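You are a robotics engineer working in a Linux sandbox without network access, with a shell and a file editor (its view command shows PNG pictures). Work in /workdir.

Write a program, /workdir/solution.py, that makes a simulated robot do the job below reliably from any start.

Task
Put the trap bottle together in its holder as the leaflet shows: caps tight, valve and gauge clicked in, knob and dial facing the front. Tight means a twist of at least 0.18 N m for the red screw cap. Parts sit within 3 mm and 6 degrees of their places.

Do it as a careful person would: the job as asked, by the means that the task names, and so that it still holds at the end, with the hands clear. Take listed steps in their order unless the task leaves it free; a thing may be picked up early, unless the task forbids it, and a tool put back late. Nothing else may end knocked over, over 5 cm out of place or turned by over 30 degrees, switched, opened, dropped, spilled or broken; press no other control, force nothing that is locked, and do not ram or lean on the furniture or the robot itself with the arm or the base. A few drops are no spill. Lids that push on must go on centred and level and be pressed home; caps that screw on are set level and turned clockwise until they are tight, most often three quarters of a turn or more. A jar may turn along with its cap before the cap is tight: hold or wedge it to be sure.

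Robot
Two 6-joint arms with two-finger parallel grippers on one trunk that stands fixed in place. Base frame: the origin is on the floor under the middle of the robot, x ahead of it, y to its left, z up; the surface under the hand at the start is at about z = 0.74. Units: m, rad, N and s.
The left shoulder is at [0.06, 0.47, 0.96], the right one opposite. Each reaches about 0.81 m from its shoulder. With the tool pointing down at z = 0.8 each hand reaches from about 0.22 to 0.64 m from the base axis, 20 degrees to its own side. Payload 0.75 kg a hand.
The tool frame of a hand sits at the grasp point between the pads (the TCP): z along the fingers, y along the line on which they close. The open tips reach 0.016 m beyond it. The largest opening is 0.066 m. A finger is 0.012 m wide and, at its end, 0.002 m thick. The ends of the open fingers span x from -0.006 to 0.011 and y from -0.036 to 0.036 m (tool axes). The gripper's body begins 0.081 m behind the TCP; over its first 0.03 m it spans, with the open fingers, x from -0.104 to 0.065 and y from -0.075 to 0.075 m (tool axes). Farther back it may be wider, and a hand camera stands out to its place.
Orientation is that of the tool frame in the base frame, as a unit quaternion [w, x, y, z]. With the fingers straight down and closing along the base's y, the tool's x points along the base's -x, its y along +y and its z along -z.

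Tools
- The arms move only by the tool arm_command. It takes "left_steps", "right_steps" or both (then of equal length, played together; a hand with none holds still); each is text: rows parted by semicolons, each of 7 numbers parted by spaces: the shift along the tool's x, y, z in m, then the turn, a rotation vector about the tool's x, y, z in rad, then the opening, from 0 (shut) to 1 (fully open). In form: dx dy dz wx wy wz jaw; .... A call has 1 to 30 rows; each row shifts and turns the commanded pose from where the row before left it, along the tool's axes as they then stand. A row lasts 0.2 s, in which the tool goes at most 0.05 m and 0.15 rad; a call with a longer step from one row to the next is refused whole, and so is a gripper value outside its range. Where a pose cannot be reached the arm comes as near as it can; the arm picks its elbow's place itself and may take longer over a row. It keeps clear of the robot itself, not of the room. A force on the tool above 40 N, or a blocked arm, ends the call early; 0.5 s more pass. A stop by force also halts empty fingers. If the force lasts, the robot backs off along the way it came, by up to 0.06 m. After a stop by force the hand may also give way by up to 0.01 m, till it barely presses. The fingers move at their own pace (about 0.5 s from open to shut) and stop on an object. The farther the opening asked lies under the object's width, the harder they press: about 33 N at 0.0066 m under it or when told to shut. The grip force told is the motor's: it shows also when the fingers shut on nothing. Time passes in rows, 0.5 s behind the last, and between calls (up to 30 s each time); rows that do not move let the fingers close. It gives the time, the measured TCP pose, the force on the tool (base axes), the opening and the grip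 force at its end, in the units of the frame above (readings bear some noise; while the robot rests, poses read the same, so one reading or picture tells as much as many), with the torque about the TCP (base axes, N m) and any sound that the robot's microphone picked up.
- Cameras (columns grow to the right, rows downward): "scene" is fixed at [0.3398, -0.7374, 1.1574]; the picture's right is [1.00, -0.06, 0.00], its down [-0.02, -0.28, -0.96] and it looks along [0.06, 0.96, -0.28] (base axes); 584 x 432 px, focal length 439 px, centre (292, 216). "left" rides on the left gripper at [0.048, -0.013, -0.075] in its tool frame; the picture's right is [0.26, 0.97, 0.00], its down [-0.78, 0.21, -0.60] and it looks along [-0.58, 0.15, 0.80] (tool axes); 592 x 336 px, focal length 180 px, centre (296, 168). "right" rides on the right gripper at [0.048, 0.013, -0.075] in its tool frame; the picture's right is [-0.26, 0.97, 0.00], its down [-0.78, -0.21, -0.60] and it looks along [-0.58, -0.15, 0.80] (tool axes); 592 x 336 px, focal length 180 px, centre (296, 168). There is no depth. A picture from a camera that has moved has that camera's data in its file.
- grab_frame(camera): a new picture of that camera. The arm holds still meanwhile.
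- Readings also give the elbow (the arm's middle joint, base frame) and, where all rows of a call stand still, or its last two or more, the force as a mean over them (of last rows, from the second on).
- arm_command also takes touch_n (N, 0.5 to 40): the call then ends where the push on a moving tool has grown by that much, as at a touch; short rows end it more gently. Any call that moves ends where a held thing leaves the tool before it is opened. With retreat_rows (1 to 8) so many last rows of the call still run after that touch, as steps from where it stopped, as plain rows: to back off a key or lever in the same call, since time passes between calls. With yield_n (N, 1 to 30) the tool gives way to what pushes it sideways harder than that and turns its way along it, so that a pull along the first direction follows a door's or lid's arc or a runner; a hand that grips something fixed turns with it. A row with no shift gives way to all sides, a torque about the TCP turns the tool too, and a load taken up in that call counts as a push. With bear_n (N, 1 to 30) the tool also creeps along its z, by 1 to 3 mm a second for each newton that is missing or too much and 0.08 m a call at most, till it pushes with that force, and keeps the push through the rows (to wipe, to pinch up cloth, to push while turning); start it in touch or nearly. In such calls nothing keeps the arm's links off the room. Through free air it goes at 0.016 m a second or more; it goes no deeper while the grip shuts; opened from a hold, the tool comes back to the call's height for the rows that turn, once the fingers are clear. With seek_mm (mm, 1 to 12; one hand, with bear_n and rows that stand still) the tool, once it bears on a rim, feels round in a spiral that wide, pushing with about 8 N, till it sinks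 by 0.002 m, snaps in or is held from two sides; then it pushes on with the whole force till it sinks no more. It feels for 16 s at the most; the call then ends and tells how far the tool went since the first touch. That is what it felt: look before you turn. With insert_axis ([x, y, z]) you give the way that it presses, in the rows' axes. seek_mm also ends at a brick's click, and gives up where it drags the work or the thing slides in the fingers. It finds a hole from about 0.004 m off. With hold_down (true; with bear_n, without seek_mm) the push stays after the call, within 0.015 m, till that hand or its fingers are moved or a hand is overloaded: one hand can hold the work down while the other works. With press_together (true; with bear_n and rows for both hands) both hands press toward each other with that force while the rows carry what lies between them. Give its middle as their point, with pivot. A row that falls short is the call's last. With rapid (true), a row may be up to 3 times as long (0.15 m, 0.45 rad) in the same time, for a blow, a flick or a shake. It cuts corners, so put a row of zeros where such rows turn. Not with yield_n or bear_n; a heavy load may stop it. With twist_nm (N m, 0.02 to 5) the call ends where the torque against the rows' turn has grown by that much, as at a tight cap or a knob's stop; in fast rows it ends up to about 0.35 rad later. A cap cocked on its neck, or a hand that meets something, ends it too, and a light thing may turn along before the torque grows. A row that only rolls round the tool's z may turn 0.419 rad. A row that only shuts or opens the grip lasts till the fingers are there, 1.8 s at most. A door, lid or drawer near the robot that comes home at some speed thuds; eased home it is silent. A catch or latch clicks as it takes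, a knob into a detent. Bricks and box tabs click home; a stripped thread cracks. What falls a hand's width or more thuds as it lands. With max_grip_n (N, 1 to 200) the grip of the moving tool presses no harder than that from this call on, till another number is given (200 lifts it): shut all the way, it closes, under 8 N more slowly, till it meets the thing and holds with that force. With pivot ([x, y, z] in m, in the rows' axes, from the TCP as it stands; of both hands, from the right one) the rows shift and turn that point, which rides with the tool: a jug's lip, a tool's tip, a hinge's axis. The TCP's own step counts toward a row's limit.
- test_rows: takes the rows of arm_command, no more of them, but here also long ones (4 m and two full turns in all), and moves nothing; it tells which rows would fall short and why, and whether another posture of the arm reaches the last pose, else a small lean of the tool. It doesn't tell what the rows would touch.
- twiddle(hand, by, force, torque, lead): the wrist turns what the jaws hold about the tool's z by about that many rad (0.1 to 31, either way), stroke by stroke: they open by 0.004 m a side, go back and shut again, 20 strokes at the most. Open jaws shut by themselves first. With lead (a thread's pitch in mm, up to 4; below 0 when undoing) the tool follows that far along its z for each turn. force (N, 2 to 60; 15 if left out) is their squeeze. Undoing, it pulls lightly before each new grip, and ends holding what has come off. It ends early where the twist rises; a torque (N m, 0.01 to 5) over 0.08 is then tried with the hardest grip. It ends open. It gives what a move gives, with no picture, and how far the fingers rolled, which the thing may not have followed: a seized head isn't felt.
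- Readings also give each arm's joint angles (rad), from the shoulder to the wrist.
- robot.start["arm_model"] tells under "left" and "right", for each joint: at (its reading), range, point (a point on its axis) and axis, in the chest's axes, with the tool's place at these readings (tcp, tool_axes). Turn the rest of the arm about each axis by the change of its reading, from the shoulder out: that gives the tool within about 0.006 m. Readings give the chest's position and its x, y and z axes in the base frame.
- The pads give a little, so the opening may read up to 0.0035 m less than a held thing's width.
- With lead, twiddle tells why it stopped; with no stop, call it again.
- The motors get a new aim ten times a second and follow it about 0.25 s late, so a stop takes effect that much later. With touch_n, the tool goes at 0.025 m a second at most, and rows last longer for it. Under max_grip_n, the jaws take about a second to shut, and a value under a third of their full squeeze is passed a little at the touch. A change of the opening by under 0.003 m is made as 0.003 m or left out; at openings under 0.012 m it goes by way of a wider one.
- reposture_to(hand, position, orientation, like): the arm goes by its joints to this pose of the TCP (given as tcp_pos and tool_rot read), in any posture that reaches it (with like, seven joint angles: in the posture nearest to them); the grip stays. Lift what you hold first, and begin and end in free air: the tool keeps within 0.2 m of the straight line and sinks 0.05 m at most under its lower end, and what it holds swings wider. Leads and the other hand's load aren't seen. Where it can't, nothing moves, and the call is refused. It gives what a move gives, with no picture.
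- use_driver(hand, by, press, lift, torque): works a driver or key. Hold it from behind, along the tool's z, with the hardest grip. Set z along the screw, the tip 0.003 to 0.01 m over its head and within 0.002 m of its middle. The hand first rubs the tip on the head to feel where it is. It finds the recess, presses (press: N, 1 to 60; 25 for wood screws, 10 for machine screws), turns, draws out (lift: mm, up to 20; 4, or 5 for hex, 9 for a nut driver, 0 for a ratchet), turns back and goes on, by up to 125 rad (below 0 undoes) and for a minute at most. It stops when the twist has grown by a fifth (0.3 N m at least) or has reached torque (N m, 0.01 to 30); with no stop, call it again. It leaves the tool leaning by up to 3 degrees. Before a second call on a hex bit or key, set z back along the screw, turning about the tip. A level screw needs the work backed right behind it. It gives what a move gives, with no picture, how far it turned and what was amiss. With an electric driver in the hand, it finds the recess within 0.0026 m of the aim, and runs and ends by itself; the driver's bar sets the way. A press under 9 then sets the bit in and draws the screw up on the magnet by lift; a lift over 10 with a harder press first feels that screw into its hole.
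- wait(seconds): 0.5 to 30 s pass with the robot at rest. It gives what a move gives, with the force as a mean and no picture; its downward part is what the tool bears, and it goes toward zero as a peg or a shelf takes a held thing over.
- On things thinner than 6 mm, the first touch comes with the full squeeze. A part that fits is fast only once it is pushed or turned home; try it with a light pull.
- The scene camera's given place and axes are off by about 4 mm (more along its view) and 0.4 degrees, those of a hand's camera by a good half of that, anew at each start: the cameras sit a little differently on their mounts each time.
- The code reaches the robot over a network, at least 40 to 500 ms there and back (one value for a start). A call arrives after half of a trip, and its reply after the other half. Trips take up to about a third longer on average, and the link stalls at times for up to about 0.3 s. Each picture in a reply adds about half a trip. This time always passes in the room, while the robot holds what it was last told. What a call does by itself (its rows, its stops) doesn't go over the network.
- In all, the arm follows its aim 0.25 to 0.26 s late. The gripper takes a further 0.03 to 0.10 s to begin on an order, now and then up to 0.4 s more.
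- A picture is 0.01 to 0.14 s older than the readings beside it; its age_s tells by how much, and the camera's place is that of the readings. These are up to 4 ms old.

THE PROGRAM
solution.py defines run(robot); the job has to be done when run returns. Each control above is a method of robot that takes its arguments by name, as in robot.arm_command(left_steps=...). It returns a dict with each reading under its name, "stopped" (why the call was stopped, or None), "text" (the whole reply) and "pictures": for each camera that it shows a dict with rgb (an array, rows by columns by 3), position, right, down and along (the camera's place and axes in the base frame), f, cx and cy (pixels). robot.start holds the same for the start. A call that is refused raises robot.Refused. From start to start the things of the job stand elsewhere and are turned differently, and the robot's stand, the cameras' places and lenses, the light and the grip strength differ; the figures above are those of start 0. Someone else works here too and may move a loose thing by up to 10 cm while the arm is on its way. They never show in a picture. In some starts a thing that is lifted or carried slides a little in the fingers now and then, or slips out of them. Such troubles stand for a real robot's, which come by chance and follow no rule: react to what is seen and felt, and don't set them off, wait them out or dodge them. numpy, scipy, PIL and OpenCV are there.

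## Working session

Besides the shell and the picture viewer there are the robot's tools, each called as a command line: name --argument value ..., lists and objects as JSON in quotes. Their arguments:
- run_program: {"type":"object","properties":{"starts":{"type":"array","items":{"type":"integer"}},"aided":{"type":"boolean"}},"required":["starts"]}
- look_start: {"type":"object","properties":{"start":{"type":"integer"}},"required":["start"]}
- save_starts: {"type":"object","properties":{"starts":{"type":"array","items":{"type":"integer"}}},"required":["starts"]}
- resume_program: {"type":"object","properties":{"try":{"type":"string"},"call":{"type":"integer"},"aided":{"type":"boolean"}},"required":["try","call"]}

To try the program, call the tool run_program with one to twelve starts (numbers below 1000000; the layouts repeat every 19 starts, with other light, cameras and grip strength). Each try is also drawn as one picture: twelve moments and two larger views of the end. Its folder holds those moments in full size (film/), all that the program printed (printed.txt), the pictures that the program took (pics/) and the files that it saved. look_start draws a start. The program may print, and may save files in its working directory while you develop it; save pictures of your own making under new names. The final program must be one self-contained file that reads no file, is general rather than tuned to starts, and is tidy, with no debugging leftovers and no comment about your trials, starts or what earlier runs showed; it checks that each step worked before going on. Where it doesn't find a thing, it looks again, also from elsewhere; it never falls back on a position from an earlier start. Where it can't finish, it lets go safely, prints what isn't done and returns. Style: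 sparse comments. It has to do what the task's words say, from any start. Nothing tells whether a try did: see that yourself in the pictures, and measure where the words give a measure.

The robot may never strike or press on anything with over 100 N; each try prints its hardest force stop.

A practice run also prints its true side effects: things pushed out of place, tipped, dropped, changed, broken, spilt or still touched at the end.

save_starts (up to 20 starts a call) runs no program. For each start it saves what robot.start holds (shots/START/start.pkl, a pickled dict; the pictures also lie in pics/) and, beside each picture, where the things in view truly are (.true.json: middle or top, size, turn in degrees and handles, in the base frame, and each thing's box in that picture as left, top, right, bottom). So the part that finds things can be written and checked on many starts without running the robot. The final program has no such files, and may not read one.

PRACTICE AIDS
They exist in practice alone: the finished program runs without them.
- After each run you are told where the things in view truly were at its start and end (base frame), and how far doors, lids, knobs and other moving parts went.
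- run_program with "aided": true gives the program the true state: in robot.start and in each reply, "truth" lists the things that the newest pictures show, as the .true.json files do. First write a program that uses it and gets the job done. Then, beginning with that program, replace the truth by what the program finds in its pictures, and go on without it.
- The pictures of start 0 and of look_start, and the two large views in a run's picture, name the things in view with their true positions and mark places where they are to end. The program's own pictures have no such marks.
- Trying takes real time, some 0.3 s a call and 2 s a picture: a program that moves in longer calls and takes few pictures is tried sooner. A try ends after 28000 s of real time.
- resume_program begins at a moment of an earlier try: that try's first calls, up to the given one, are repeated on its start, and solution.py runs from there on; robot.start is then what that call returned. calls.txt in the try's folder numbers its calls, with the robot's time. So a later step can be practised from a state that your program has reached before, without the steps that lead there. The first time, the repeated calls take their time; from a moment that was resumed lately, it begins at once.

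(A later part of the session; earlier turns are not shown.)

```bash
cd /workdir; cat src/f_job.py
```

```text
# ---------------------------------------------------------------- the job

ANY_WAY, SPARE_LEANS = np.arange(0, 360, 15), (45, 55, 70, 90, 110, 125, 135)
HALF_TURN, FULL_TURN, ROLLS = np.arange(0, PI, 0.06), np.arange(0, 2 * PI, 0.13), rad(np.arange(-30, 31, 2))
IN_HOLE = np.array([0.0005, 0.0005, 0.0003, 0.012, 0.012, 0.05])
IN_HAND = np.array([0.003, 0.0005, 0.003, 0.03, 0.09, 0.03])
ON_SEAT = np.array([0.001, 0.001, 0.004, 0.03, 0.03, 0.05])
FALLEN = np.array([0.005, 0.005, 0.003, 0.1, 0.1, 0.1])
ANCHOR = np.array([0.001, 0.001, 0.0007, 0.001, 0.001, 0.005])
AROUND = standing(*combinations(np.arange(-6, 7) * 0.0025, np.arange(-6, 7) * 0.0025, np.arange(-3, 4) * 0.1), 0)
NUDGES = [(0, 0, 0), (0, 0, 0), (0.0012, 0, 0.04), (-0.0012, 0, -0.04), (0, 0.0012, 0.08), (0, -0.0012, -0.08)]
PUSHES = (6, 11, 16, 20, 24, 28, 32, 35)
THREAD_DEPTH, THREAD_PITCH, FIRM_TWIST = 0.009, 0.0035, 0.3
# Poses of the left hand (x, y, z, heading, lean, roll); the right hand mirrors them.
PARKED = (0.33, 0.55, 1.04, 0, 10, 0)
SURVEY = [(0.3, 0.38, 0.99, -30, 40, 0), (0.42, 0.2, 0.98, -40, 5, 0), (0.32, 0.01, 0.98, 30, 45, -150),
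          (0.47, 0.24, 0.99, 30, 35, 150), (0.4, 0.08, 0.98, -50, 15, 0), (0.28, -0.03, 0.97, -10, 40, 0),
          (0.47, 0.02, 0.98, -90, 40, -150), (0.4, 0.05, 1.0, -70, 50, -150), (0.57, 0.22, 0.99, -100, 50, 150)]
# How a thing is searched for: the ways it can rest, the heights of its level edges, the yaws to scan,
# the further yaws to tell apart, and the least likeness that counts as found.
Looks = collections.namedtuple("Looks", "rests heights yaws flips least")


def mirrored(arm, x, y, z, heading, lean, roll):
    s = -SIDE[arm.hand]
    return hand_pose([x, s * y, z], rad(s * heading), rad(lean), rad(s * roll))


def grips(height, depth, width, opening, headings, leans, liked):
    """Tool poses in the frame of an upright part."""
    return [Grip(hand_pose([0, 0, height], rad(heading), rad(lean)) @ shift(z=-depth), width, opening,
                 abs(lean - liked) / 50, False) for heading in headings for lean in leans]


def spare(at, depth, width, headings=ANY_WAY, leans=SPARE_LEANS, dislike=0.0):
    """Grips with the very tips, for a part that has fallen over."""
    return [Grip(at @ hand_pose([0, 0, 0], *rad(angles)) @ shift(z=-depth), width, width + 0.013,
                 dislike + angles[1] / 200, True) for angles in itertools.product(headings, leans, (0, 180))]


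class Part(Thing):
    """A thing to be fitted. Over its seat, it meets the socket at `mouth` and stays at `rest` till pushed or turned."""

    weight, spacing, spins, spare_grips, guide, rolls = 0.0, 0.07, ANY_WAY, [], None, SAME[None]
    clicks = screws = clicked = done = False
    corrections = 2

    def __init__(self, name, body, looks, socket, seat, store=None, place=None, **facts):
        super().__init__(name, body, looks, store, place)
        self.socket, self.seat, self.store, self.place = socket, seat, store, place
        self.hover, self.grip = facts["mouth"] + 0.007, facts["grips"][0]
        self.__dict__.update(facts)

    @property
    def width(self):
        return self.grip.width

    @property
    def opening(self):
        return self.grip.opening

    @property
    def origin(self):
        return self.local[:3, 3]

    @property
    def tip(self):
        """The lowest point on its axis, in the tool's frame."""
        return apply(self.local, UP * self.body.skin[:, 2].min())

    @property
    def height(self):
        """How far it stands over its seat."""
        return (self.local - self.seat)[2, 3]

    @property
    def lowest(self):
        return apply(self.pose, self.body.skin)[:, 2].min()

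    @property
    def play(self):
        """Its freedom in the fingers."""
        return IN_HAND * ([1, 1, 1, 4, 1.5, 4] if self.grip.spare else [1, 1, 1, 0.6, 0.4, 0.6] if self.weight else 1)

    @property
    def well_held(self):
        return norm((self.grip.pose - inv(self.local))[:3, 3]) < 0.006

    def clear_of(self, parent):
        """How high it has to be lifted to come free."""
        return HEADROOM + (0 if parent is None else self.hover if parent is self.socket else self.mouth)

    def slid(self, turns=True):
        """Poses in the fingers that it may have slid, swung or rolled to."""
        s, across, swing = combinations(np.arange(-0.009, 0.028, 0.0015), [-0.003, 0, 0.003], ROLLS if turns else 0)
        x, _, z = -self.local[:3, 2]
        slid = turn(1, swing) @ shift(s * x + across * z, 0, s * z - across * x) @ self.local
        return np.concatenate([slid, self.local @ self.rolls]) if turns else slid

    def askew(self):
        """Poses in which it may be stuck on its seat or in its store."""
        seat, tilts = self.seat if self.parent is self.socket else self.place, rad(np.arange(-21, 22, 3))
        height, x, y = combinations(np.arange(-0.002, min(self.hover, 0.06), 0.002), tilts, tilts)
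        return seat @ turn(0, x) @ turn(1, y) @ shift(z=height) @ turn(2, yaw_of(inv(seat) @ self.local))


def make_things():
    """The holder, the two stores, and the parts in the leaflet's order."""
    holder = Thing("holder", HOLDER)
    stand = Thing("stand", STAND, Looks([SAME], [0.005, STAND_TOP], HALF_TURN, [0, PI], 0.27))
    block = Thing("block", BLOCK, Looks([SAME], [BLOCK_TOP], HALF_TURN, [0, PI], 0.25))
    bottle = Part("bottle", BOTTLE, Looks([SAME], [0.001], [0], FULL_TURN, 0.11), holder, shift(z=FLOOR),
                  grips=grips(0.1145, 0, 0.027, 0.046, [-90, 90], [0, 12, 24, 33, 41, 48], 15),
                  mouth=0.029, rest=0.0, spins=[0], weight=4.4, spacing=0)
    tubes, caps = [], []
    for name, body, side, y, tilts, least in (("long tube", LONG_TUBE, "left", -1, [87], 0.48),
                                              ("short tube", SHORT_TUBE, "right", 1, [99, 78], 0.3)):
        length = -body.skin[:, 2].min()
        looks = Looks([body.resting(turn(1, rad(tilt))) for tilt in tilts], [0.0105], HALF_TURN, [0, PI], least)
        by_stem = [g for z in np.arange(0.022, length, 0.04) for g in spare(shift(z=-z), 0.0105, 0.0075, dislike=1)]
        tubes.append(Part(name, body, looks, bottle, shift(0, y * NECK_Y, NECK_TOP),
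                          stand, shift(0, y * 0.026, STAND_TOP),
                          grips=grips(0.026, 0, 0.0105, 0.03, ANY_WAY, [25, 35, 45], 35),
                          spare_grips=spare(shift(z=0.022), 0.0095, 0.0105) + by_stem, mouth=length, rest=0.0045))
        looks = Looks([SAME, CAP.resting(turn(0, PI)), CAP.resting(FORWARD)], [0.018], HALF_TURN[::4], [0, PI], 0.3)
        caps.append(Part(side + " cap", CAP, looks, bottle, raised(tubes[-1].seat, -0.012),
                         grips=grips(0.0135, 0.007, 0.0326, 0.048, ANY_WAY, [20, 30, 38], 30),
                         spare_grips=spare(shift(z=0.0095), 0.009, 0.0326, leans=(10, *SPARE_LEANS, 145, 165)),
                         mouth=0.036, hover=0.059, rest=THREAD_DEPTH, screws=True, guide=tubes[-1]))
    looks = Looks([VALVE.resting(FORWARD @ turn(2, rad(roll))) for roll in (83, -83)], [0.012], FULL_TURN, [0], 0.27)
    by_stem = spare(shift(z=-0.01), 0.009, 0.018, leans=(45, 65, 90), dislike=1)
    valve = Part("valve", VALVE, looks, bottle, shift(z=MIDDLE_TOP), block, shift(0, -0.035, BLOCK_TOP),
                 grips=grips(0.041, 0.004, 0.023, 0.038, ANY_WAY, [25, 35, 45], 35),
                 spare_grips=spare(shift(z=0.04), 0.009, 0.023) + by_stem,
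                 mouth=0.017, rest=0.0113, spins=[0], clicks=True, rolls=turn(2, ROLLS))
    looks = Looks([GAUGE.resting(turn(1, s * PI / 2), [0, 0, 0.033]) for s in (-1, 1)], [0.0206], [0], FULL_TURN, 0.24)
    dial = shift(z=0.033)
    gauge = Part("gauge", GAUGE, looks, valve, shift(z=VALVE_TOP), block, shift(0, 0.03, BLOCK_TOP),
                 grips=grips(0.032, 0.002, 0.021, 0.04, [-90, 90], [20, 30, 40, 50, 60], 45),
                 spare_grips=[g for a in range(-50, 51, 25)
                              for g in spare(dial @ turn(0, rad(a)), 0.008, 0.0475, (0, 180), dislike=abs(a) / 50)],
                 mouth=0.011, rest=0.001, spins=[0], clicks=True, rolls=dial @ turn(0, ROLLS) @ inv(dial))
    return [holder, stand, block, bottle, *tubes, *caps, valve, gauge]


class Job:
    def __init__(self, robot):
        self.robot = robot
        self.arms = [Arm(robot, hand) for hand in SIDE]
        things = make_things()
        self.holder, self.stores, self.parts = things[0], things[1:3], things[3:]
        self.bottle, self.caps, self.gauge = self.parts[0], self.parts[3:5], self.parts[6]
        self.space = Space(self.arms, things)

    # ------------------------------------------------------------ looking

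    def look(self, arm):
        return View(arm, self.robot.grab_frame(camera=arm.hand)["pictures"][arm.hand], self.arms)

    def park(self, arm):
        pose = mirrored(arm, *PARKED)
        if norm((arm.pose - pose)[:3, 3]) > 0.04:
            self.space.travel(arm, pose)

    def tour(self, near=None, offset=SAME):
        """Pictures of the bench from above; given a point, only the six that show it best."""
        stops = [(arm, offset @ mirrored(arm, *pose)) for arm in self.arms for pose in SURVEY]
        if near is not None:
            rays = np.array([apply(inv(pose @ arm.eye()), near) for arm, pose in stops])
            off_centre = norm(rays[:, :2] / [1.5, 0.85], axis=1) / np.maximum(rays[:, 2], 0.01)
            cost = norm(rays, axis=1) + 0.5 * ramp(off_centre, 0.5, 1.1)
            stops = [stops[k] for k in sorted(cost.argsort()[:6])]
        views = []
        for arm, pose in stops:
            self.park(self.space.other(arm))
            gap = self.space.clearance(arm, arm.solve(pose)[0], OPENING, self.space.obstacles(arm))
            if arm.margin(pose) > -0.2 and gap > 0.015:
                self.space.travel(arm, pose)
                views.append(self.look(arm))
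        return views

    def close_ups(self, thing):
        """Three pictures of a thing from near by and from different sides."""
        points, views = apply(thing.pose, thing.body.skin[::len(thing.body.skin) // 40]), []
        for arm in sorted(self.arms * 3, key=lambda a: norm(a.shoulder[:3, 3] - points.mean(0))):
            self.park(self.space.other(arm))
            across = [view.eye for view in views]
            pose = self.space.vantage(arm, points, [0.15, 0.19, 0.24, 0.3], rad(60), across, ignore=[thing])
            if pose is not None:
                self.space.travel(arm, pose)
                views.append(self.look(arm))
            if len(views) == 3:
                break
        return views

    def find_holder(self, views):
        holder = self.holder
        for x, y, _ in peaks(views, "blue", 0.02, 0.06, 3):
            holder.local = standing(x, y, PI)
            fit(views, [holder], {holder: flat(0.05, 1e-4)}, [32, 20, 12], self.arms, match_blue)
            fit(views, [holder], {holder: flat(0.05, 0.3)}, [12, 10, 8, 6, 4, 2, 1, 0, 0], self.arms)
            note("holder", "like %.2f" % likeness(views, [holder], [holder]))
            if likeness(views, [holder], [holder]) > 0.2:
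                return True
            holder.local = None
            for arm in self.arms:
                arm.errors = np.zeros(len(ARM_SIGMA))
            for view in views:
                view.slip = SAME
                view.update()
        return False

    def survey(self):
        """Finds all things and, by the same pictures, the errors of both arms."""
        views = self.tour()
        if not self.find_holder(views):
            views += self.tour(offset=ELSEWHERE)
            if not self.find_holder(views):
                raise Failed("the holder is nowhere to be seen")
        loose = [*self.stores, *self.caps, self.bottle]
        for thing in loose:
            if self.find(views, thing, [SAME]) < thing.looks.least:
                thing.local, thing.lost = None, True
        known = self.space.known()
        fit(views, known, {t: IN_HOLE if t.parent else flat(0.02, 0.1) for t in known}, [4, 2, 1, 0, 0], self.arms)
        self.space.room, self.space.middle = room_around(self.holder.pose), self.holder.pose[:2, 3]
        for thing in loose:
            if thing.lost:
                self.search(thing)
        if self.caps[0].pose[1, 3] < self.caps[1].pose[1, 3]:
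            self.caps[0].local, self.caps[1].local = self.caps[1].local, self.caps[0].local

    def find(self, views, thing, rests, seats=()):
        """Puts a thing where the pictures show it best, on the bench or on a seat; returns its likeness there."""
        _, heights, yaws, flips, least = thing.looks
        thing.parent = thing.local = None
        known, family, found = self.space.known(), self.space.family(thing), [(0, None, None)]

        def rating(near):
            return likeness(near, family, known + family) * (gauge_signs(near, thing) if thing is self.gauge else 1)

        for rest in rests:
            thing.local = SAME
            free = (M for M in places(views, family, rest, heights, yaws)
                    if all(apart(thing.body, M @ rest, t.body, t.pose) > -0.004
                           and (t.body is not thing.body or norm((M - t.pose)[:2, 3]) > 0.02) for t in known))
            for M in itertools.islice(free, 3):
                thing.local = M @ rest
                near, options = best_views(views, thing, 7), []
                for flip in flips:
                    thing.local = M @ turn(2, flip) @ rest
                    if rest is not SAME:
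                        poses = M @ turn(2, flip) @ AROUND @ rest
                        thing.local = poses[rate(near, thing, poses).argmax()]
                    options.append((rating(near), thing.local))
                thing.local = max(options, key=lambda option: option[0])[1]
                freedom = flat(0.005, 0.1) if rest is SAME else FALLEN
                fit(near, family, {thing: freedom}, [3, 1.5, 0], others=known + family)
                found.append((rating(near), None, thing.local))
                if found[-1][0] > 1.6 * least:
                    break
        for thing.parent, thing.local in seats:
            score = hunt(best_views(views, thing, 5), thing, known + family, thing.askew(), 2 * ON_SEAT)
            found.append((score, thing.parent, thing.local))
        note("find", thing.name, [round(float(f[0]), 2) for f in found[1:]])
        score, thing.parent, thing.local = max(found, key=lambda f: f[0])
        return score

    def search(self, thing):
        """Finds a thing that is not where it was: round that place, all over the bench, then from elsewhere."""
        near = [] if thing.local is None else [dict(near=thing.pose[:3, 3])]
        seats = [(thing.socket, thing.seat), (thing.store, thing.place)] if thing in self.parts else []
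        seats = [seat for seat in seats if seat[0] in self.space.known()]
        room, views, rests, least = self.space.room, [], thing.looks.rests, thing.looks.least
        tall = UNEXPLORED if thing.body.radius > 0.06 and rests[0] is SAME else LITTERED
< truncated lines 278-416 >
...arm, part, part.grip.pose)
        self.close(arm, part)
        if part.store and part.parent is part.store:
            part.place = part.place @ turn(2, yaw_of(inv(part.place) @ part.local))
        part.attach(arm)
        part.local = shift(y=-(part.local @ part.grip.pose)[1, 3]) @ part.local
        return arm

    def fetch(self, part):
        lift, on_bench = part.clear_of(part.parent), part.parent is None
        arm = self.take(self.decide(part), part)
        start = part.pose
        arm.bear(part.weight, part.pose[:3, 3])
        arm.line(raised(arm.pose, lift), 0.05)
        if self.inspect(arm, part):
            self.inspect(arm, part)
        if part.weight and on_bench and not part.well_held:
            self.set_down(arm, part, start)

    def set_down(self, arm, part, goal):
        arm.line(raised(goal, -0.003 - 0.0006 * part.weight) @ inv(part.local), 0.03, free=False)
        self.release(arm, part, None)
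        settled = turn(2, yaw_of(part.pose @ inv(goal))) @ goal
        part.local = shift(*(part.pose - settled)[:2, 3]) @ settled

    def release(self, arm, part, parent):
        arm.bear(-part.weight, part.pose[:3, 3])
        arm.press(arm.pose, 0, part.tip, 2)
        part.attach(parent)
        arm.grip(part.opening)
        arm.line(arm.pose @ shift(z=-0.055), 0.06)

    def deliver(self, part, move):
        arm, grip, part.clicked = move.arm, move.grip.pose, False
        goal = raised(move.pose, -THREAD_DEPTH * (part.screws and move.parent is not None))
        over = raised(goal, part.clear_of(move.parent))
        self.park(self.space.other(arm))
        if part.weight:
            path = self.space.upright_way(arm, part, grip, part.pose, over)
            if path is None:
                raise Failed("no way to carry the %s" % part.name)
            arm.track(path[1:], 0.05)
        else:
            self.space.travel(arm, over @ grip, 0.15)
        if self.inspect(arm, part):
            return
        if move.parent:
            self.insert(arm, part, move.parent, inv(move.parent.pose) @ goal)
        else:
            self.set_down(arm, part, goal)

    def insert(self, arm, part, socket, seat):
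        """Lowers a part into a socket under both cameras; where it lands on the rim, it is lifted and aimed anew."""
        def tool(height, nudge=SAME):
            aside = SAME
            if part.guide:
                head = apply(part.guide.pose, 0.04 * UP) - apply(socket.pose @ part.guide.seat, 0.04 * UP)
                aside = shift(*head[:2] * ramp(height, rest + 0.005, part.mouth))
            return raised(aside @ socket.pose @ seat @ nudge, height) @ inv(part.local)

        def miss():
            return apply(tool(0), part.tip) - apply(arm.pose, part.tip)

        rest = part.rest if socket is part.socket else 0
        eyes = self.watch(arm, part, socket.pose @ seat, [tool(part.hover), tool(0), tool(0) @ shift(z=-0.055)])
        levels = [h for h in (part.mouth - 0.012, rest + 0.004) if rest + 0.003 < h < part.mouth - 0.005]
        drift = np.zeros(2)
        for x, y, yaw in NUDGES:
            nudge = shift(*[x, y] - drift) @ turn(2, yaw if part.weight else 0)
            for _ in range(3):
                arm.line(tool(part.hover), 0.05)
                arm.settle(tool(part.hover), 0.0012, part.tip, tries=3)
                before = miss()
                self.measure(part, socket, eyes)
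                if norm(miss() - before) < 0.002:
                    break
            arm.line(tool(part.mouth + 0.003, nudge), 0.03)
            off = arm.settle(tool(part.mouth + 0.003, nudge), 0.0005, part.tip, 3)  # dev value
            for level in levels + [rest - 0.002]:
                arm.line(tool(level, nudge), 0.03, free=False)
                lag = -miss()[2] - max(level, rest)
                if part.weight and lag > 0.0025:
                    arm.line(tool(level - min(lag, 0.006), nudge), 0.03, free=False)
                note("lower", part.name, "settled %.1f" % (off * 1e3), "to %.1f" % (level * 1e3), -miss() * 1e3, arm.force)
                if -miss()[2] > max(level, rest) + 0.0045:
                    landed = apply(inv(socket.pose @ seat), apply(arm.pose, part.tip))[:2]
                    drift = np.clip((drift + landed - nudge[:2, 3]) / 2, -0.0012, 0.0012) * (not part.weight)
                    break
                if level == rest + 0.004 and part.mouth > level + 0.011:
                    off = arm.settle(tool(level), 0.0008, part.origin, 4, 3)  # dev value
            else:
                if socket is part.store:
                    self.release(arm, part, socket)
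                    part.local = part.place = seat
                    return self.measure(part, socket, eyes)
                if self.finish(arm, part, tool(0), eyes):
                    return
        raise Failed("the %s does not go in" % part.name)

    def finish(self, arm, part, pose, eyes):
        """Presses a push fit home, lets the part go and looks how it sits; False if it only stands on the rim."""
        pushed = part.rest > 0 and not part.screws
        well_held = part.well_held
        if pushed and not self.push_home(arm, part, pose, PUSHES if well_held else PUSHES[:2]):
            return False
        if part is self.gauge and part.clicked:
            self.straighten(arm, part)
        self.release(arm, part, part.socket)
        part.local = raised(part.seat, 0.001 if pushed else part.rest) @ turn(2, yaw_of(inv(part.seat) @ part.local))
        if self.measure(part, part.socket, eyes) < 0.5 * min(part.looks.least, 0.25) and not part.clicked:
            part.lost = True
            raise Failed("the %s is not to be seen on its seat" % part.name)
        home = part.clicked if part.clicks else part.height < 0.0022 and (well_held or not pushed)
        if part.clicks and home and part.corrections and self.seated(part) and self.turned(part) > rad(3.2):
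            part.corrections, home = part.corrections - 1, False
        part.done = home and not part.screws
        if part is self.bottle and part.done:
            part.local = standing(*part.local[:2, 3], yaw_of(part.local), FLOOR)
        return True

    def push_home(self, arm, part, pose, forces):
        start = apply(arm.pose, part.origin)
        for force in forces:
            arm.press(pose, force, part.origin)
            sunk, height = (start - apply(arm.pose, part.origin))[2], apply(arm.pose - pose, part.origin)[2]
            part.clicked |= "snap" in arm.reply["text"]
            note("press", force, "sunk %.1f" % (sunk * 1e3), (apply(arm.pose, part.origin) - apply(pose, part.origin)) * 1e3, arm.force)
            if height < -0.008 or (part.clicked if part.clicks else sunk > 0.0035 and force > 12):
                break
            if force > 6 and height > part.mouth - 0.004:
                return False
        return True

    def straighten(self, arm, gauge):
        """Leads the gauge over the middle: the valve has play in its neck, and the bottle in its holder."""
        arm.press(arm.pose, 2, gauge.origin)
        x, y = (self.holder.pose + self.bottle.pose)[:2, 3] / 2
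        goal = standing(x, y, yaw_of(gauge.pose), gauge.pose[2, 3] - 0.001) @ inv(gauge.local)
        note("straighten", (arm.pose - goal)[:3, 3] * 1e3, arm.force)
        arm.settle(goal, 0.001, slack_z=4, tries=5)
        note("straightened", (arm.pose - goal)[:3, 3] * 1e3, arm.force)

    def turned(self, part):
        return abs(yaw_of(inv(self.goals(part)[0][1]) @ part.pose))

    def seated(self, part):
        """Whether a part sits in its socket so that it only has to be pressed or screwed home."""
        if part.parent is not part.socket or lean_of(part.local) > rad(8) or part.height > part.rest + 0.005:
            return False
        return part.clicked or len(part.spins) > 1 or self.turned(part) < rad(15 if part.clicks else 5)

    def press_again(self, part):
        """Takes a part on its seat anew, turns it to the front and presses it home."""
        goal = min((pose for _, pose in self.goals(part)), key=lambda M: abs(yaw_of(inv(M) @ part.pose)))
        move = self.space.choose(part, part.grips, [(part.socket, goal)])
        if move is None:
            part.done = part.clicked
            raise Failed("no way to press the %s home" % part.name)
        arm = self.take(move, part)
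        pose = goal @ inv(part.local)
        self.finish(arm, part, pose, self.watch(arm, part, goal, [pose, pose @ shift(z=-0.055)]))

    def stroke_plan(self, cap):
        """The arm and the row of grips, turning clockwise, with which a cap is best screwed down."""
        seat, obstacles, options = cap.socket.pose @ cap.seat, self.space.bodies(cap), []
        for arm, lean, first, span in itertools.product(self.arms, (20, 30, 38), range(0, 360, 10), (90, 60)):
            row = hand_pose([0, 0, 0.0135], rad(np.arange(first, first - span - 1, -5)), rad(lean)) @ shift(z=-0.007)
            margin = min(arm.margin(seat @ row).min(), arm.margin(raised(seat, 0.01) @ row[[0, -1]] @ BACK_OFF).min())
            if margin > 0.1:
                options.append(((1 - margin) ** 2 + abs(lean - 30) / 50 + 60 / span, arm, row))
        for _, arm, row in sorted(options, key=lambda option: option[0]):
            if all(self.space.clearance(arm, q, cap.opening, obstacles) > 0.005 for q in arm.solve(seat @ row[::3])[0]):
                return arm, row
        raise Failed("no way to turn the %s" % cap.name)

    def stroke(self, arm, cap, row, depth, feel):
        """Turns a gripped cap through a row of grips; returns its height then and how often it resisted firmly."""
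        seat, firm = cap.socket.pose @ cap.seat, 0
        sink = np.arange(len(row)) * rad(5) * THREAD_PITCH / (2 * PI)
        poses = shift(z=np.maximum(depth - sink, 0) - 0.001) @ seat @ row
        for piece in np.array_split(poses[1:], len(row) // 3 if feel else 1):
            arm.follow(piece, 0.125, free=False, twist_nm=0.3)
            firm += arm.torque[2] > FIRM_TWIST
            note("twist", "depth %.1f" % (depth * 1e3), arm.force, arm.torque * 100, "gap %.1f" % (arm.gap * 1e3))
            if firm == 2 or arm.reply["stopped"]:
                break
        turned = norm(untwist(inv(arm.pose) @ seat @ row[0])[3:])
        return max(depth - turned * THREAD_PITCH / (2 * PI), 0), firm

    def tighten(self, cap):
        arm, row = self.stroke_plan(cap)
        cap.local = raised(cap.seat, np.clip(cap.height, 0, THREAD_DEPTH))
        self.reach(arm, cap, row[0])
        depth, firm, late = np.clip(cap.height, 0, THREAD_DEPTH), 0, 0
        for _ in range(24):
            late += depth < 0.0006
            self.close(arm, cap, 24 if late < 5 else 30)
            depth, felt = self.stroke(arm, cap, row, depth, late > 0)
            firm += felt
            arm.grip(cap.opening, max_grip_n=200)
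            if firm >= 2 or late == 7:
                break
            seat = raised(cap.socket.pose @ cap.seat, depth)
            here = norm(untwist(inv(arm.pose) @ seat @ row[0])[3:])
            arm.follow(seat @ row[min(int(here / rad(5)), len(row) - 1)::-1], 0.2)
            arm.settle(seat @ row[0], 0.0012, tries=3)
        arm.line(arm.pose @ shift(z=-0.055), 0.06)
        cap.local = raised(cap.seat, depth)
        self.measure(cap, cap.socket, [arm])
        cap.done = firm >= 2 and cap.height < 0.002

    def recover(self, part):
        """After a mishap: finds out whether the part is still held, and gets the hands clear of things."""
        if part.parent in self.arms:
            arm = part.parent
            arm.grip(0)
            if arm.gap > 0.6 * part.width:
                if self.space.gap([(part.body, part.pose)], self.space.bodies(part)) < 0.008:
                    arm.line(raised(arm.pose, 0.015), 0.05)
                return self.inspect(arm, part)
            note("DROPPED", part.name, part.pose[:3, 3] * 1e3)
            arm.bear(-part.weight, part.pose[:3, 3])
            part.attach(None)
            part.lost = True
        for arm in self.arms:
            self.back_off(arm, max(arm.gap, part.opening))

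    def back_off(self, arm, opening):
        """Opens a hand and, if it is close to something, draws it back as far as the arm allows."""
        arm.grip(opening, max_grip_n=200)
        if self.space.clearance(arm, arm.q, arm.gap, self.space.bodies()) < 0.025:
            with contextlib.suppress(Failed):
                for _ in range(3):
                    arm.line(arm.pose @ shift(z=-0.02), 0.06)

    def step(self, part):
        lost = [t for t in self.space.things if t.lost]
        if part.parent in self.arms:
            self.deliver(part, self.decide(part))
        elif lost:
            self.search(lost[0])
        elif not self.seated(part):
            self.fetch(part)
        else:
            (self.tighten if part.screws else self.press_again)(part)

    def install(self, part):
        troubles, shaken = [], False
        for _ in range(30):
            self.space.restless = 0.5 * max(len(troubles) - 1, 0)
            try:
                if shaken:
                    self.recover(part)
                shaken = False
                self.step(part)
            except Failed as failure:
                note("TROUBLE", failure)
                troubles.append(str(failure))
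                shaken = True
            stage(self, part.name)
            if part.done:
                return
            if len(troubles) == 10 or sum("nowhere" in trouble for trouble in troubles) == 2:
                break
        raise Failed(troubles[-1] if troubles else "the %s does not get home" % part.name)

    def leave(self):
        """Puts down what is still held and takes the hands away."""
        for part in self.parts:
            for _ in range(3):
                if part.parent in self.arms:
                    with contextlib.suppress(Failed):
                        self.recover(part)
                        move = self.way_out(part) if part.parent in self.arms else None
                        if move:
                            self.deliver(part, move)
        for arm in self.arms:
            with contextlib.suppress(Failed):
                if self.space.load(arm):
                    arm.line(raised(arm.pose, TABLE + 0.02 - arm.pose[2, 3]), 0.02, free=False, touch_n=4)
            with contextlib.suppress(Failed):
                for part in self.space.family(arm):
                    part.attach(None)
                self.back_off(arm, arm.gap + 0.015)
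                self.park(arm)


def run(robot):
    job = Job(robot)
    try:
        job.survey()
        for part in job.parts:
            job.install(part)
        print("The trap bottle is put together.")
    except Failed as failure:
        print("Not done: %s (%s)." % (", ".join(part.name for part in job.parts if not part.done), failure))
    finally:
        job.leave()
```

```bash
cd /workdir; sed -n 272,425p src/f_job.py
```

```text
        """Finds a thing that is not where it was: round that place, all over the bench, then from elsewhere."""
        near = [] if thing.local is None else [dict(near=thing.pose[:3, 3])]
        seats = [(thing.socket, thing.seat), (thing.store, thing.place)] if thing in self.parts else []
        seats = [seat for seat in seats if seat[0] in self.space.known()]
        room, views, rests, least = self.space.room, [], thing.looks.rests, thing.looks.least
        tall = UNEXPLORED if thing.body.radius > 0.06 and rests[0] is SAME else LITTERED
        thing.parent = thing.local = None
        try:
            self.space.room = room + tall
            for arm in self.arms:
                arm.grip(OPENING)
            for how in near + [{}, dict(offset=ELSEWHERE)]:
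                views += self.tour(**how)
                score = self.find(views, thing, rests, seats)
                if score > 0.55 * least and (score < 1.6 * least or lean_of(thing.pose) > 0.1 or thing.parent):
                    views += self.close_ups(thing)
                    score = self.find(views, thing, rests, seats)
                if score > least:
                    thing.lost = False
                    return
                thing.parent = thing.local = None
        finally:
            self.space.room = room
        raise Failed("the %s is nowhere to be seen" % thing.name)

    def confirm(self, arm, part):
        """Checks by the hand's own camera that a part is still where it was seen, and refines its place."""
        root = part.lineage()[-2]
        view, family, known = self.look(arm), self.space.family(root), self.space.known()
        before = part.pose  # dev
        if root is self.holder:
            return self.locate(part, part.socket, [view])
        freedom = flat(0.003, 0.04) if lean_of(root.pose) < 0.01 else FALLEN * [0.6, 0.6, 0.2, 0.3, 0.3, 0.5]
        fit([view], family, {**{t: IN_HOLE for t in family}, root: freedom}, [6, 3, 1.5, 0], others=known)
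        score = likeness([view], family, known)
        note("confirm", part.name, "like %.2f" % score, "own %.2f" % likeness([view], [part], known), "moved", untwist(inv(before) @ part.pose) * 1e3)
        if score < (1.25 if lean_of(root.pose) < 0.01 else 0.8) * root.looks.least * root.doubt:
            root.doubt, root.lost = 0.8 * root.doubt, True
            raise Failed("the %s is not where it was" % root.name)

    def locate(self, part, socket, views):
        """Finds how a part lies in the fingers or on its seat, together with what takes it."""
        known, held, root = self.space.known(), part.parent in self.arms, socket.lineage()[-2]
        before = inv(socket.pose) @ part.pose  # dev
        score = hunt(views, part, known, part.slid() if held else part.askew(), part.play if held else 2 * ON_SEAT)  # dev value
        loose = {t: IN_HOLE for t in self.space.family(root)}
        loose[root] = flat(0.003, 0.04)
        if root is self.holder:
            loose[root], loose[self.bottle] = ANCHOR, flat(0.001, 0.03)
        loose[part] = part.play if held else ON_SEAT
        fit(views, list(loose), loose, [8, 4, 2, 1, 0], others=known)
        after = inv(socket.pose) @ part.pose  # dev
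        note("locate", part.name, "like %.2f" % score, [np.round(agreement([v], part, known), 2).tolist() for v in views],
             "change", untwist(inv(before) @ after) * 1e3, "off", untwist(inv(part.seat if socket is part.socket else part.place) @ after) * 1e3)
        return likeness(views, [part], known)

    def measure(self, part, socket, arms):
        return self.locate(part, socket, [self.look(arm) for arm in arms])

    def inspect(self, arm, part):
        """Looks whether a part has slid in the fingers, and if so lifts it by as much as it has sunk."""
        if arm.gap < 0.6 * part.width:
            raise Failed("the %s has left the fingers" % part.name)
        local, tip, lowest = part.local, part.tip, part.lowest
        # From the hand's own camera, a gauge held by its faces looks the same however it has swung.
        turns = part is not self.gauge or part.grip.spare
        freedom = part.play * [1, 1, 1, 1, 1 if turns else 0.05, 1]
        score = hunt([self.look(arm)], part, self.space.known(), part.slid(turns), freedom)  # dev value
        # The bottle's doubled edges may suggest that it has risen, which its weight rules out.
        if part.weight and (part.pose - arm.pose @ local)[2, 3] > 0.003:
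            part.local = local
        note("inspect", part.name, "like %.2f" % score, "gap %.1f" % (arm.gap * 1e3), (part.tip - tip) * 1e3)
        if lowest - part.lowest > 0.003:
            arm.line(raised(arm.pose, lowest - part.lowest), 0.05)
        return norm(part.tip - tip) > 0.003

    def watch(self, arm, part, seat, poses):
        """Brings the other hand to where it sees a part meet a seat, clear of the poses that this arm will take."""
        watcher = self.space.other(arm)
        low = [s.skin[s.skin[:, 2] < part.body.skin[:, 2].min() + 0.03] for s in part.body.shapes]
        low = np.vstack([skin[np.linspace(0, len(skin) - 1, 17).astype(int)] for skin in low if len(skin)])
        points = np.vstack([apply(raised(seat, h), low * [1.15, 1.15, 1]) for h in (part.mouth, part.hover)])
        busy = [limb for M in poses for limb in self.space.limbs(arm, arm.solve(M)[0], part.opening)]
        across = [(poses[0] @ arm.eye())[:3, 3]]
        pose = self.space.vantage(watcher, points, [0.13, 0.16, 0.2, 0.25, 0.31], rad(30), across, busy)
        if pose is None:
            return [arm]
        if watcher.jaw < OPENING:
            watcher.grip(OPENING)
        self.space.travel(watcher, pose)
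        return [arm, watcher]

    # ------------------------------------------------------------ handling

    def goals(self, part):
        """The bottle has play in its notch, so a knob or dial is aimed midway between the fronts of what bears it."""
        seat = raised(part.socket.pose @ part.seat, THREAD_DEPTH * part.screws)
        if part.clicks:
            fronts = [yaw_of(inv(seat) @ thing.pose) for thing in part.socket.lineage()[:-1]]
            seat = seat @ turn(2, (min(fronts) + max(fronts)) / 2)
        return [(part.socket, seat @ turn(2, rad(spin))) for spin in part.spins]

    def spots(self, part):
        spots = self.space.spots(part, part.looks.rests, 50 if part.weight else 8)
        if part.store:
            spots += [(part.store, part.store.pose @ part.place @ turn(2, rad(spin))) for spin in ANY_WAY]
        return spots

    def decide(self, part):
        goals, every = self.goals(part), part.grips + part.spare_grips
        move = self.space.choose(part, part.grips, goals) or self.space.choose(part, every, goals, self.spots(part))
        if move is None and part.parent in self.arms:
            move = self.way_out(part)
        if move is None:
            raise Failed("no way to bring the %s to its place" % part.name)
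        return move

    def way_out(self, part):
        """A move that gets a held part out of the hand: to where it rests well, else onto the bench as it is held."""
        as_held = [part.body.resting(turn(axis, rad(tilt)) @ shift(*-part.pose[:3, 3]) @ part.pose)
                   for axis in (0, 1) for tilt in (-30, 0, 30)]
        return (self.space.choose(part, [], self.spots(part))
                or self.space.choose(part, [], self.space.spots(part, as_held, 8)))

    def reach(self, arm, part, grip):
        """Brings the open fingers round a part."""
        self.park(self.space.other(arm))
        arm.grip(part.opening)
        self.space.travel(arm, part.pose @ grip @ BACK_OFF)
        self.confirm(arm, part)
        arm.line(part.pose @ grip @ shift(z=-0.04))
        self.confirm(arm, part)
        arm.settle(part.pose @ grip @ shift(z=-0.036), 0.0015)
        arm.line(part.pose @ grip, 0.04)
        arm.settle(part.pose @ grip, 0.001, tries=4)

    def close(self, arm, part, force=200):
        arm.grip(0, max_grip_n=force)
        if abs(arm.gap - part.width) > 0.004:
            part.lost = True
            raise Failed("the fingers did not close on the %s" % part.name)

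    def take(self, move, part):
        arm, part.grip = move.arm, move.grip
        self.reach(arm, part, part.grip.pose)
        self.close(arm, part)
        if part.store and part.parent is part.store:
            part.place = part.place @ turn(2, yaw_of(inv(part.place) @ part.local))
        part.attach(arm)
        part.local = shift(y=-(part.local @ part.grip.pose)[1, 3]) @ part.local
        return arm

    def fetch(self, part):
        lift, on_bench = part.clear_of(part.parent), part.parent is None
```

```bash
cd /workdir; cat src/b_arm.py
```

```text
# ---------------------------------------------------------------- arm control

OPENING = 0.066
PLAY = np.array([4.0, 14.5, 9.5, 3.5, 3.5, 4.5]) * 1e-3
STIFFNESS = np.array([75.0, 260.0, 230.0, 64.0, 100.0, 22.0])
SAG = np.array([0.0, -24.0, -8.0, 0.0, -3.0, 0.0]) * 1e-3
# Uncertainty of an arm's mounting, its joint zeros and its camera's mounting.
ARM_SIGMA = np.r_[[0.004] * 3, 0.005, 0.005, 1e-4, [0.008] * 3, 0.03, 0.05, 0.05, [0.002] * 3, [0.004] * 3]


def quaternion_pose(position, wxyz):
    M = shift(*position)
    M[:3, :3] = Rotation.from_quat(np.roll(wxyz, -1)).as_matrix()
    return M


def camera_pose(picture):
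    u, _, v = np.linalg.svd(np.stack([picture[k] for k in ("right", "down", "along")], 1))
    M = shift(*picture["position"])
    M[:3, :3] = u @ v
    return M


class Arm:
    """Moves the true fingertips: joint readings are corrected by the calibration, aims by friction and sag."""

    def __init__(self, robot, hand):
        self.robot, self.hand = robot, hand
        model = robot.start["arm_model"][hand]
        self.shoulder = shift(model["point"][1][0], model["point"][1][1], round(robot.start["chest position"][2], 2))
        tool = shift(*np.add(model["tcp"], robot.start["chest position"]))
        tool[:3, :3] = Rotation.from_matrix(np.transpose(model["tool_axes"])).as_matrix()
        self.mount = inv(tool) @ camera_pose(robot.start["pictures"][hand])
        self.errors = np.zeros(18)
        self.read(robot.start)
        self.jaw = OPENING
        self.sag = SAG.copy()
        self.aim = self.q + SAG

    def read(self, reply):
        h, s = self.hand, SIDE[self.hand]
        q = np.array(reply[h + "_joint angles"])[[0, 1, 3, 4, 5, 6]] * [s, 1, 1, s, 1, s]
        seen = inv(self.shoulder) @ quaternion_pose(reply[h + "_tcp_pos"], reply[h + "_tool_rot"])
        now = forward(q)
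        miss = np.r_[seen[:3, 3] - now[:3, 3], untwist(seen @ inv(now))[3:]]
        weight = np.array([6.0, 6.0, 6.0, 1.0, 1.0, 1.0])
        J = jacobian(q) * weight[:, None]
        self.q = q + np.linalg.solve(J.T @ J + np.eye(6), J.T @ (miss * weight))
        self.gap = reply[h + "_finger_gap"]
        self.force = np.array(reply.get(h + "_mean force", reply[h + "_contact_force"]))
        self.torque = np.array(reply[h + "_ft_torque"])
        self.reply = reply

    def tool_at(self, q, errors=None):
        e = self.errors if errors is None else errors
        return self.shoulder @ twist(e[:6]) @ forward(q + e[6:12])

    def eye(self, errors=None):
        """The camera in the tool's frame."""
        return twist((self.errors if errors is None else errors)[12:]) @ self.mount

    @property
    def pose(self):
        return self.tool_at(self.q)

    def solve(self, poses):
        q, reach = inverse(inv(self.shoulder @ twist(self.errors[:6])) @ poses)
        return q - self.errors[6:12], reach

    def margin(self, poses):
        """Positive where poses are within reach and joint limits; 1 where they are comfortable."""
        q, reach = self.solve(poses)
        limits = np.minimum(q - Q_LOW, Q_HIGH - q).min(-1)
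        return np.minimum(np.minimum((reach - 0.012) / 0.025, limits / 0.25), 1)

    def send(self, aims, **options):
        jaw = " %.4f" % (self.jaw / OPENING)
        chain = [self.aim]
        for aim in aims:
            v = untwist(inv(forward(chain[-1])) @ forward(aim))
            chain += list(np.linspace(chain[-1], aim, int(max(norm(v[:3]) / 0.045, norm(v[3:]) / 0.135)) + 2)[1:])
        for k in range(0, len(chain) - 1, 30):
            poses = forward(np.array(chain[k:k + 31]))
            rows = ";".join(" ".join("%.6f" % v for v in untwist(M)) + jaw for M in inv(poses[:-1]) @ poses[1:])
            try:
                self.read(self.robot.arm_command(**{self.hand + "_steps": rows}, **options))
            except self.robot.Refused as refusal:
                raise Failed("a move of the %s arm was refused: %s" % (self.hand, refusal))
            self.aim = self.q + self.sag if self.reply["stopped"] else chain[k:k + 31][-1]
            if self.reply["stopped"]:
                if "twist_nm" in options:
                    break
                raise Failed("the %s arm was stopped: %s" % (self.hand, self.reply["stopped"]))
        return self.reply["stopped"]

    def track(self, path, speed=0.12, free=True, **options):
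        """Follows a path of joint angles; returns why it was stopped, if it was."""
        path = np.vstack([self.q, path])
        poses = forward(path)
        steps = np.array([untwist(M) for M in inv(poses[:-1]) @ poses[1:]])
        cost = np.max([norm(steps[:, :3], axis=1) / (0.2 * speed), norm(steps[:, 3:], axis=1) / min(0.125, speed),
                       np.abs(np.diff(path, axis=0)).max(1) / 0.2], 0)
        clock = np.r_[0, np.cumsum(cost + 1e-6)]
        ticks = np.linspace(0, clock[-1], int(np.ceil(clock[-1])) + 1)
        q = np.stack([np.interp(ticks, clock, joint) for joint in path.T], 1)
        way = np.sign(np.diff(q, axis=0)) * (np.ptp(path, axis=0) > 0.0007)
        aims = q[1:] + self.sag + PLAY * way
        if np.abs(aims[0] - self.aim).max() > 0.02 and clock[-1] > 1:
            aims = np.vstack([q[0] + self.sag + PLAY * way[0], aims])
        if self.send(aims, **options):
            return self.reply["stopped"]
        if free:
            lag = self.aim - self.q
            moved = np.abs(q[-1] - q[max(-3, -len(q))]) > 0.003
            self.sag += 0.5 * moved * (lag - PLAY * way[-1] - self.sag)
            self.sag = np.clip(self.sag, lag - 1.2 * PLAY, lag + 1.2 * PLAY)
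        return None

    def follow(self, poses, speed=0.12, free=True, **options):
        q, reach = self.solve(np.asarray(poses))
        if reach.min() < 0.002 or np.abs(np.diff(np.vstack([self.q, q]), axis=0)).max() > 1.0:
            raise Failed("the %s arm cannot follow its path" % self.hand)
        return self.track(q, speed, free, **options)

    def line(self, goal, speed=0.1, free=True, **options):
        start = self.pose
        v = untwist(inv(start) @ goal)
        n = int(norm(v[:3]) / 0.005 + norm(v[3:]) / 0.1) + 1
        return self.follow([start @ twist(v * k / n) for k in range(1, n + 1)], speed, free, **options)

    def settle(self, goal, tolerance=0.0008, point=None, slack_z=2.0, tries=8):
        """Nudges the arm till a point that rides with the tool is in place; returns how far off it is left."""
        point = np.zeros(3) if point is None else point
        for k in range(tries + 1):
            now = self.pose
            miss = (apply(goal, point) - apply(now, point)) / [1, 1, slack_z]
            off = max(norm(miss), 0.06 * norm(untwist(inv(now) @ goal)[3:]))
            if off < tolerance or k == tries:
                return off
            self.follow([goal])

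    def press(self, goal, force, point, rows=3):
        """Holds the line of a goal pose while a point that rides with the tool pushes straight down."""
        q = self.solve(raised(goal, (apply(self.pose, point) - apply(goal, point))[2]))[0]
        J = jacobian(q)
        way = np.linalg.lstsq(J, -np.r_[UP, 0, 0, 0], rcond=None)[0]
        load = J.T @ np.r_[-UP, np.cross(goal[:3, :3] @ point, -UP)] * force
        aim = q + self.sag + PLAY * np.clip(way, -1, 1) * np.clip(force / 4, -1, 1) + load / STIFFNESS
        return self.send(np.linspace(self.aim, aim, rows + 1)[1:])

    def grip(self, opening, **options):
        self.jaw = float(np.clip(opening, 0, OPENING))
        self.send(self.aim[None], **options)

    def bear(self, weight, point):
        """Makes up for the sag under a weight at a point in the room."""
        torques = jacobian(self.q).T @ np.r_[UP, np.cross(point - self.pose[:3, 3], UP)] * weight
        self.sag = self.sag + torques / STIFFNESS
```

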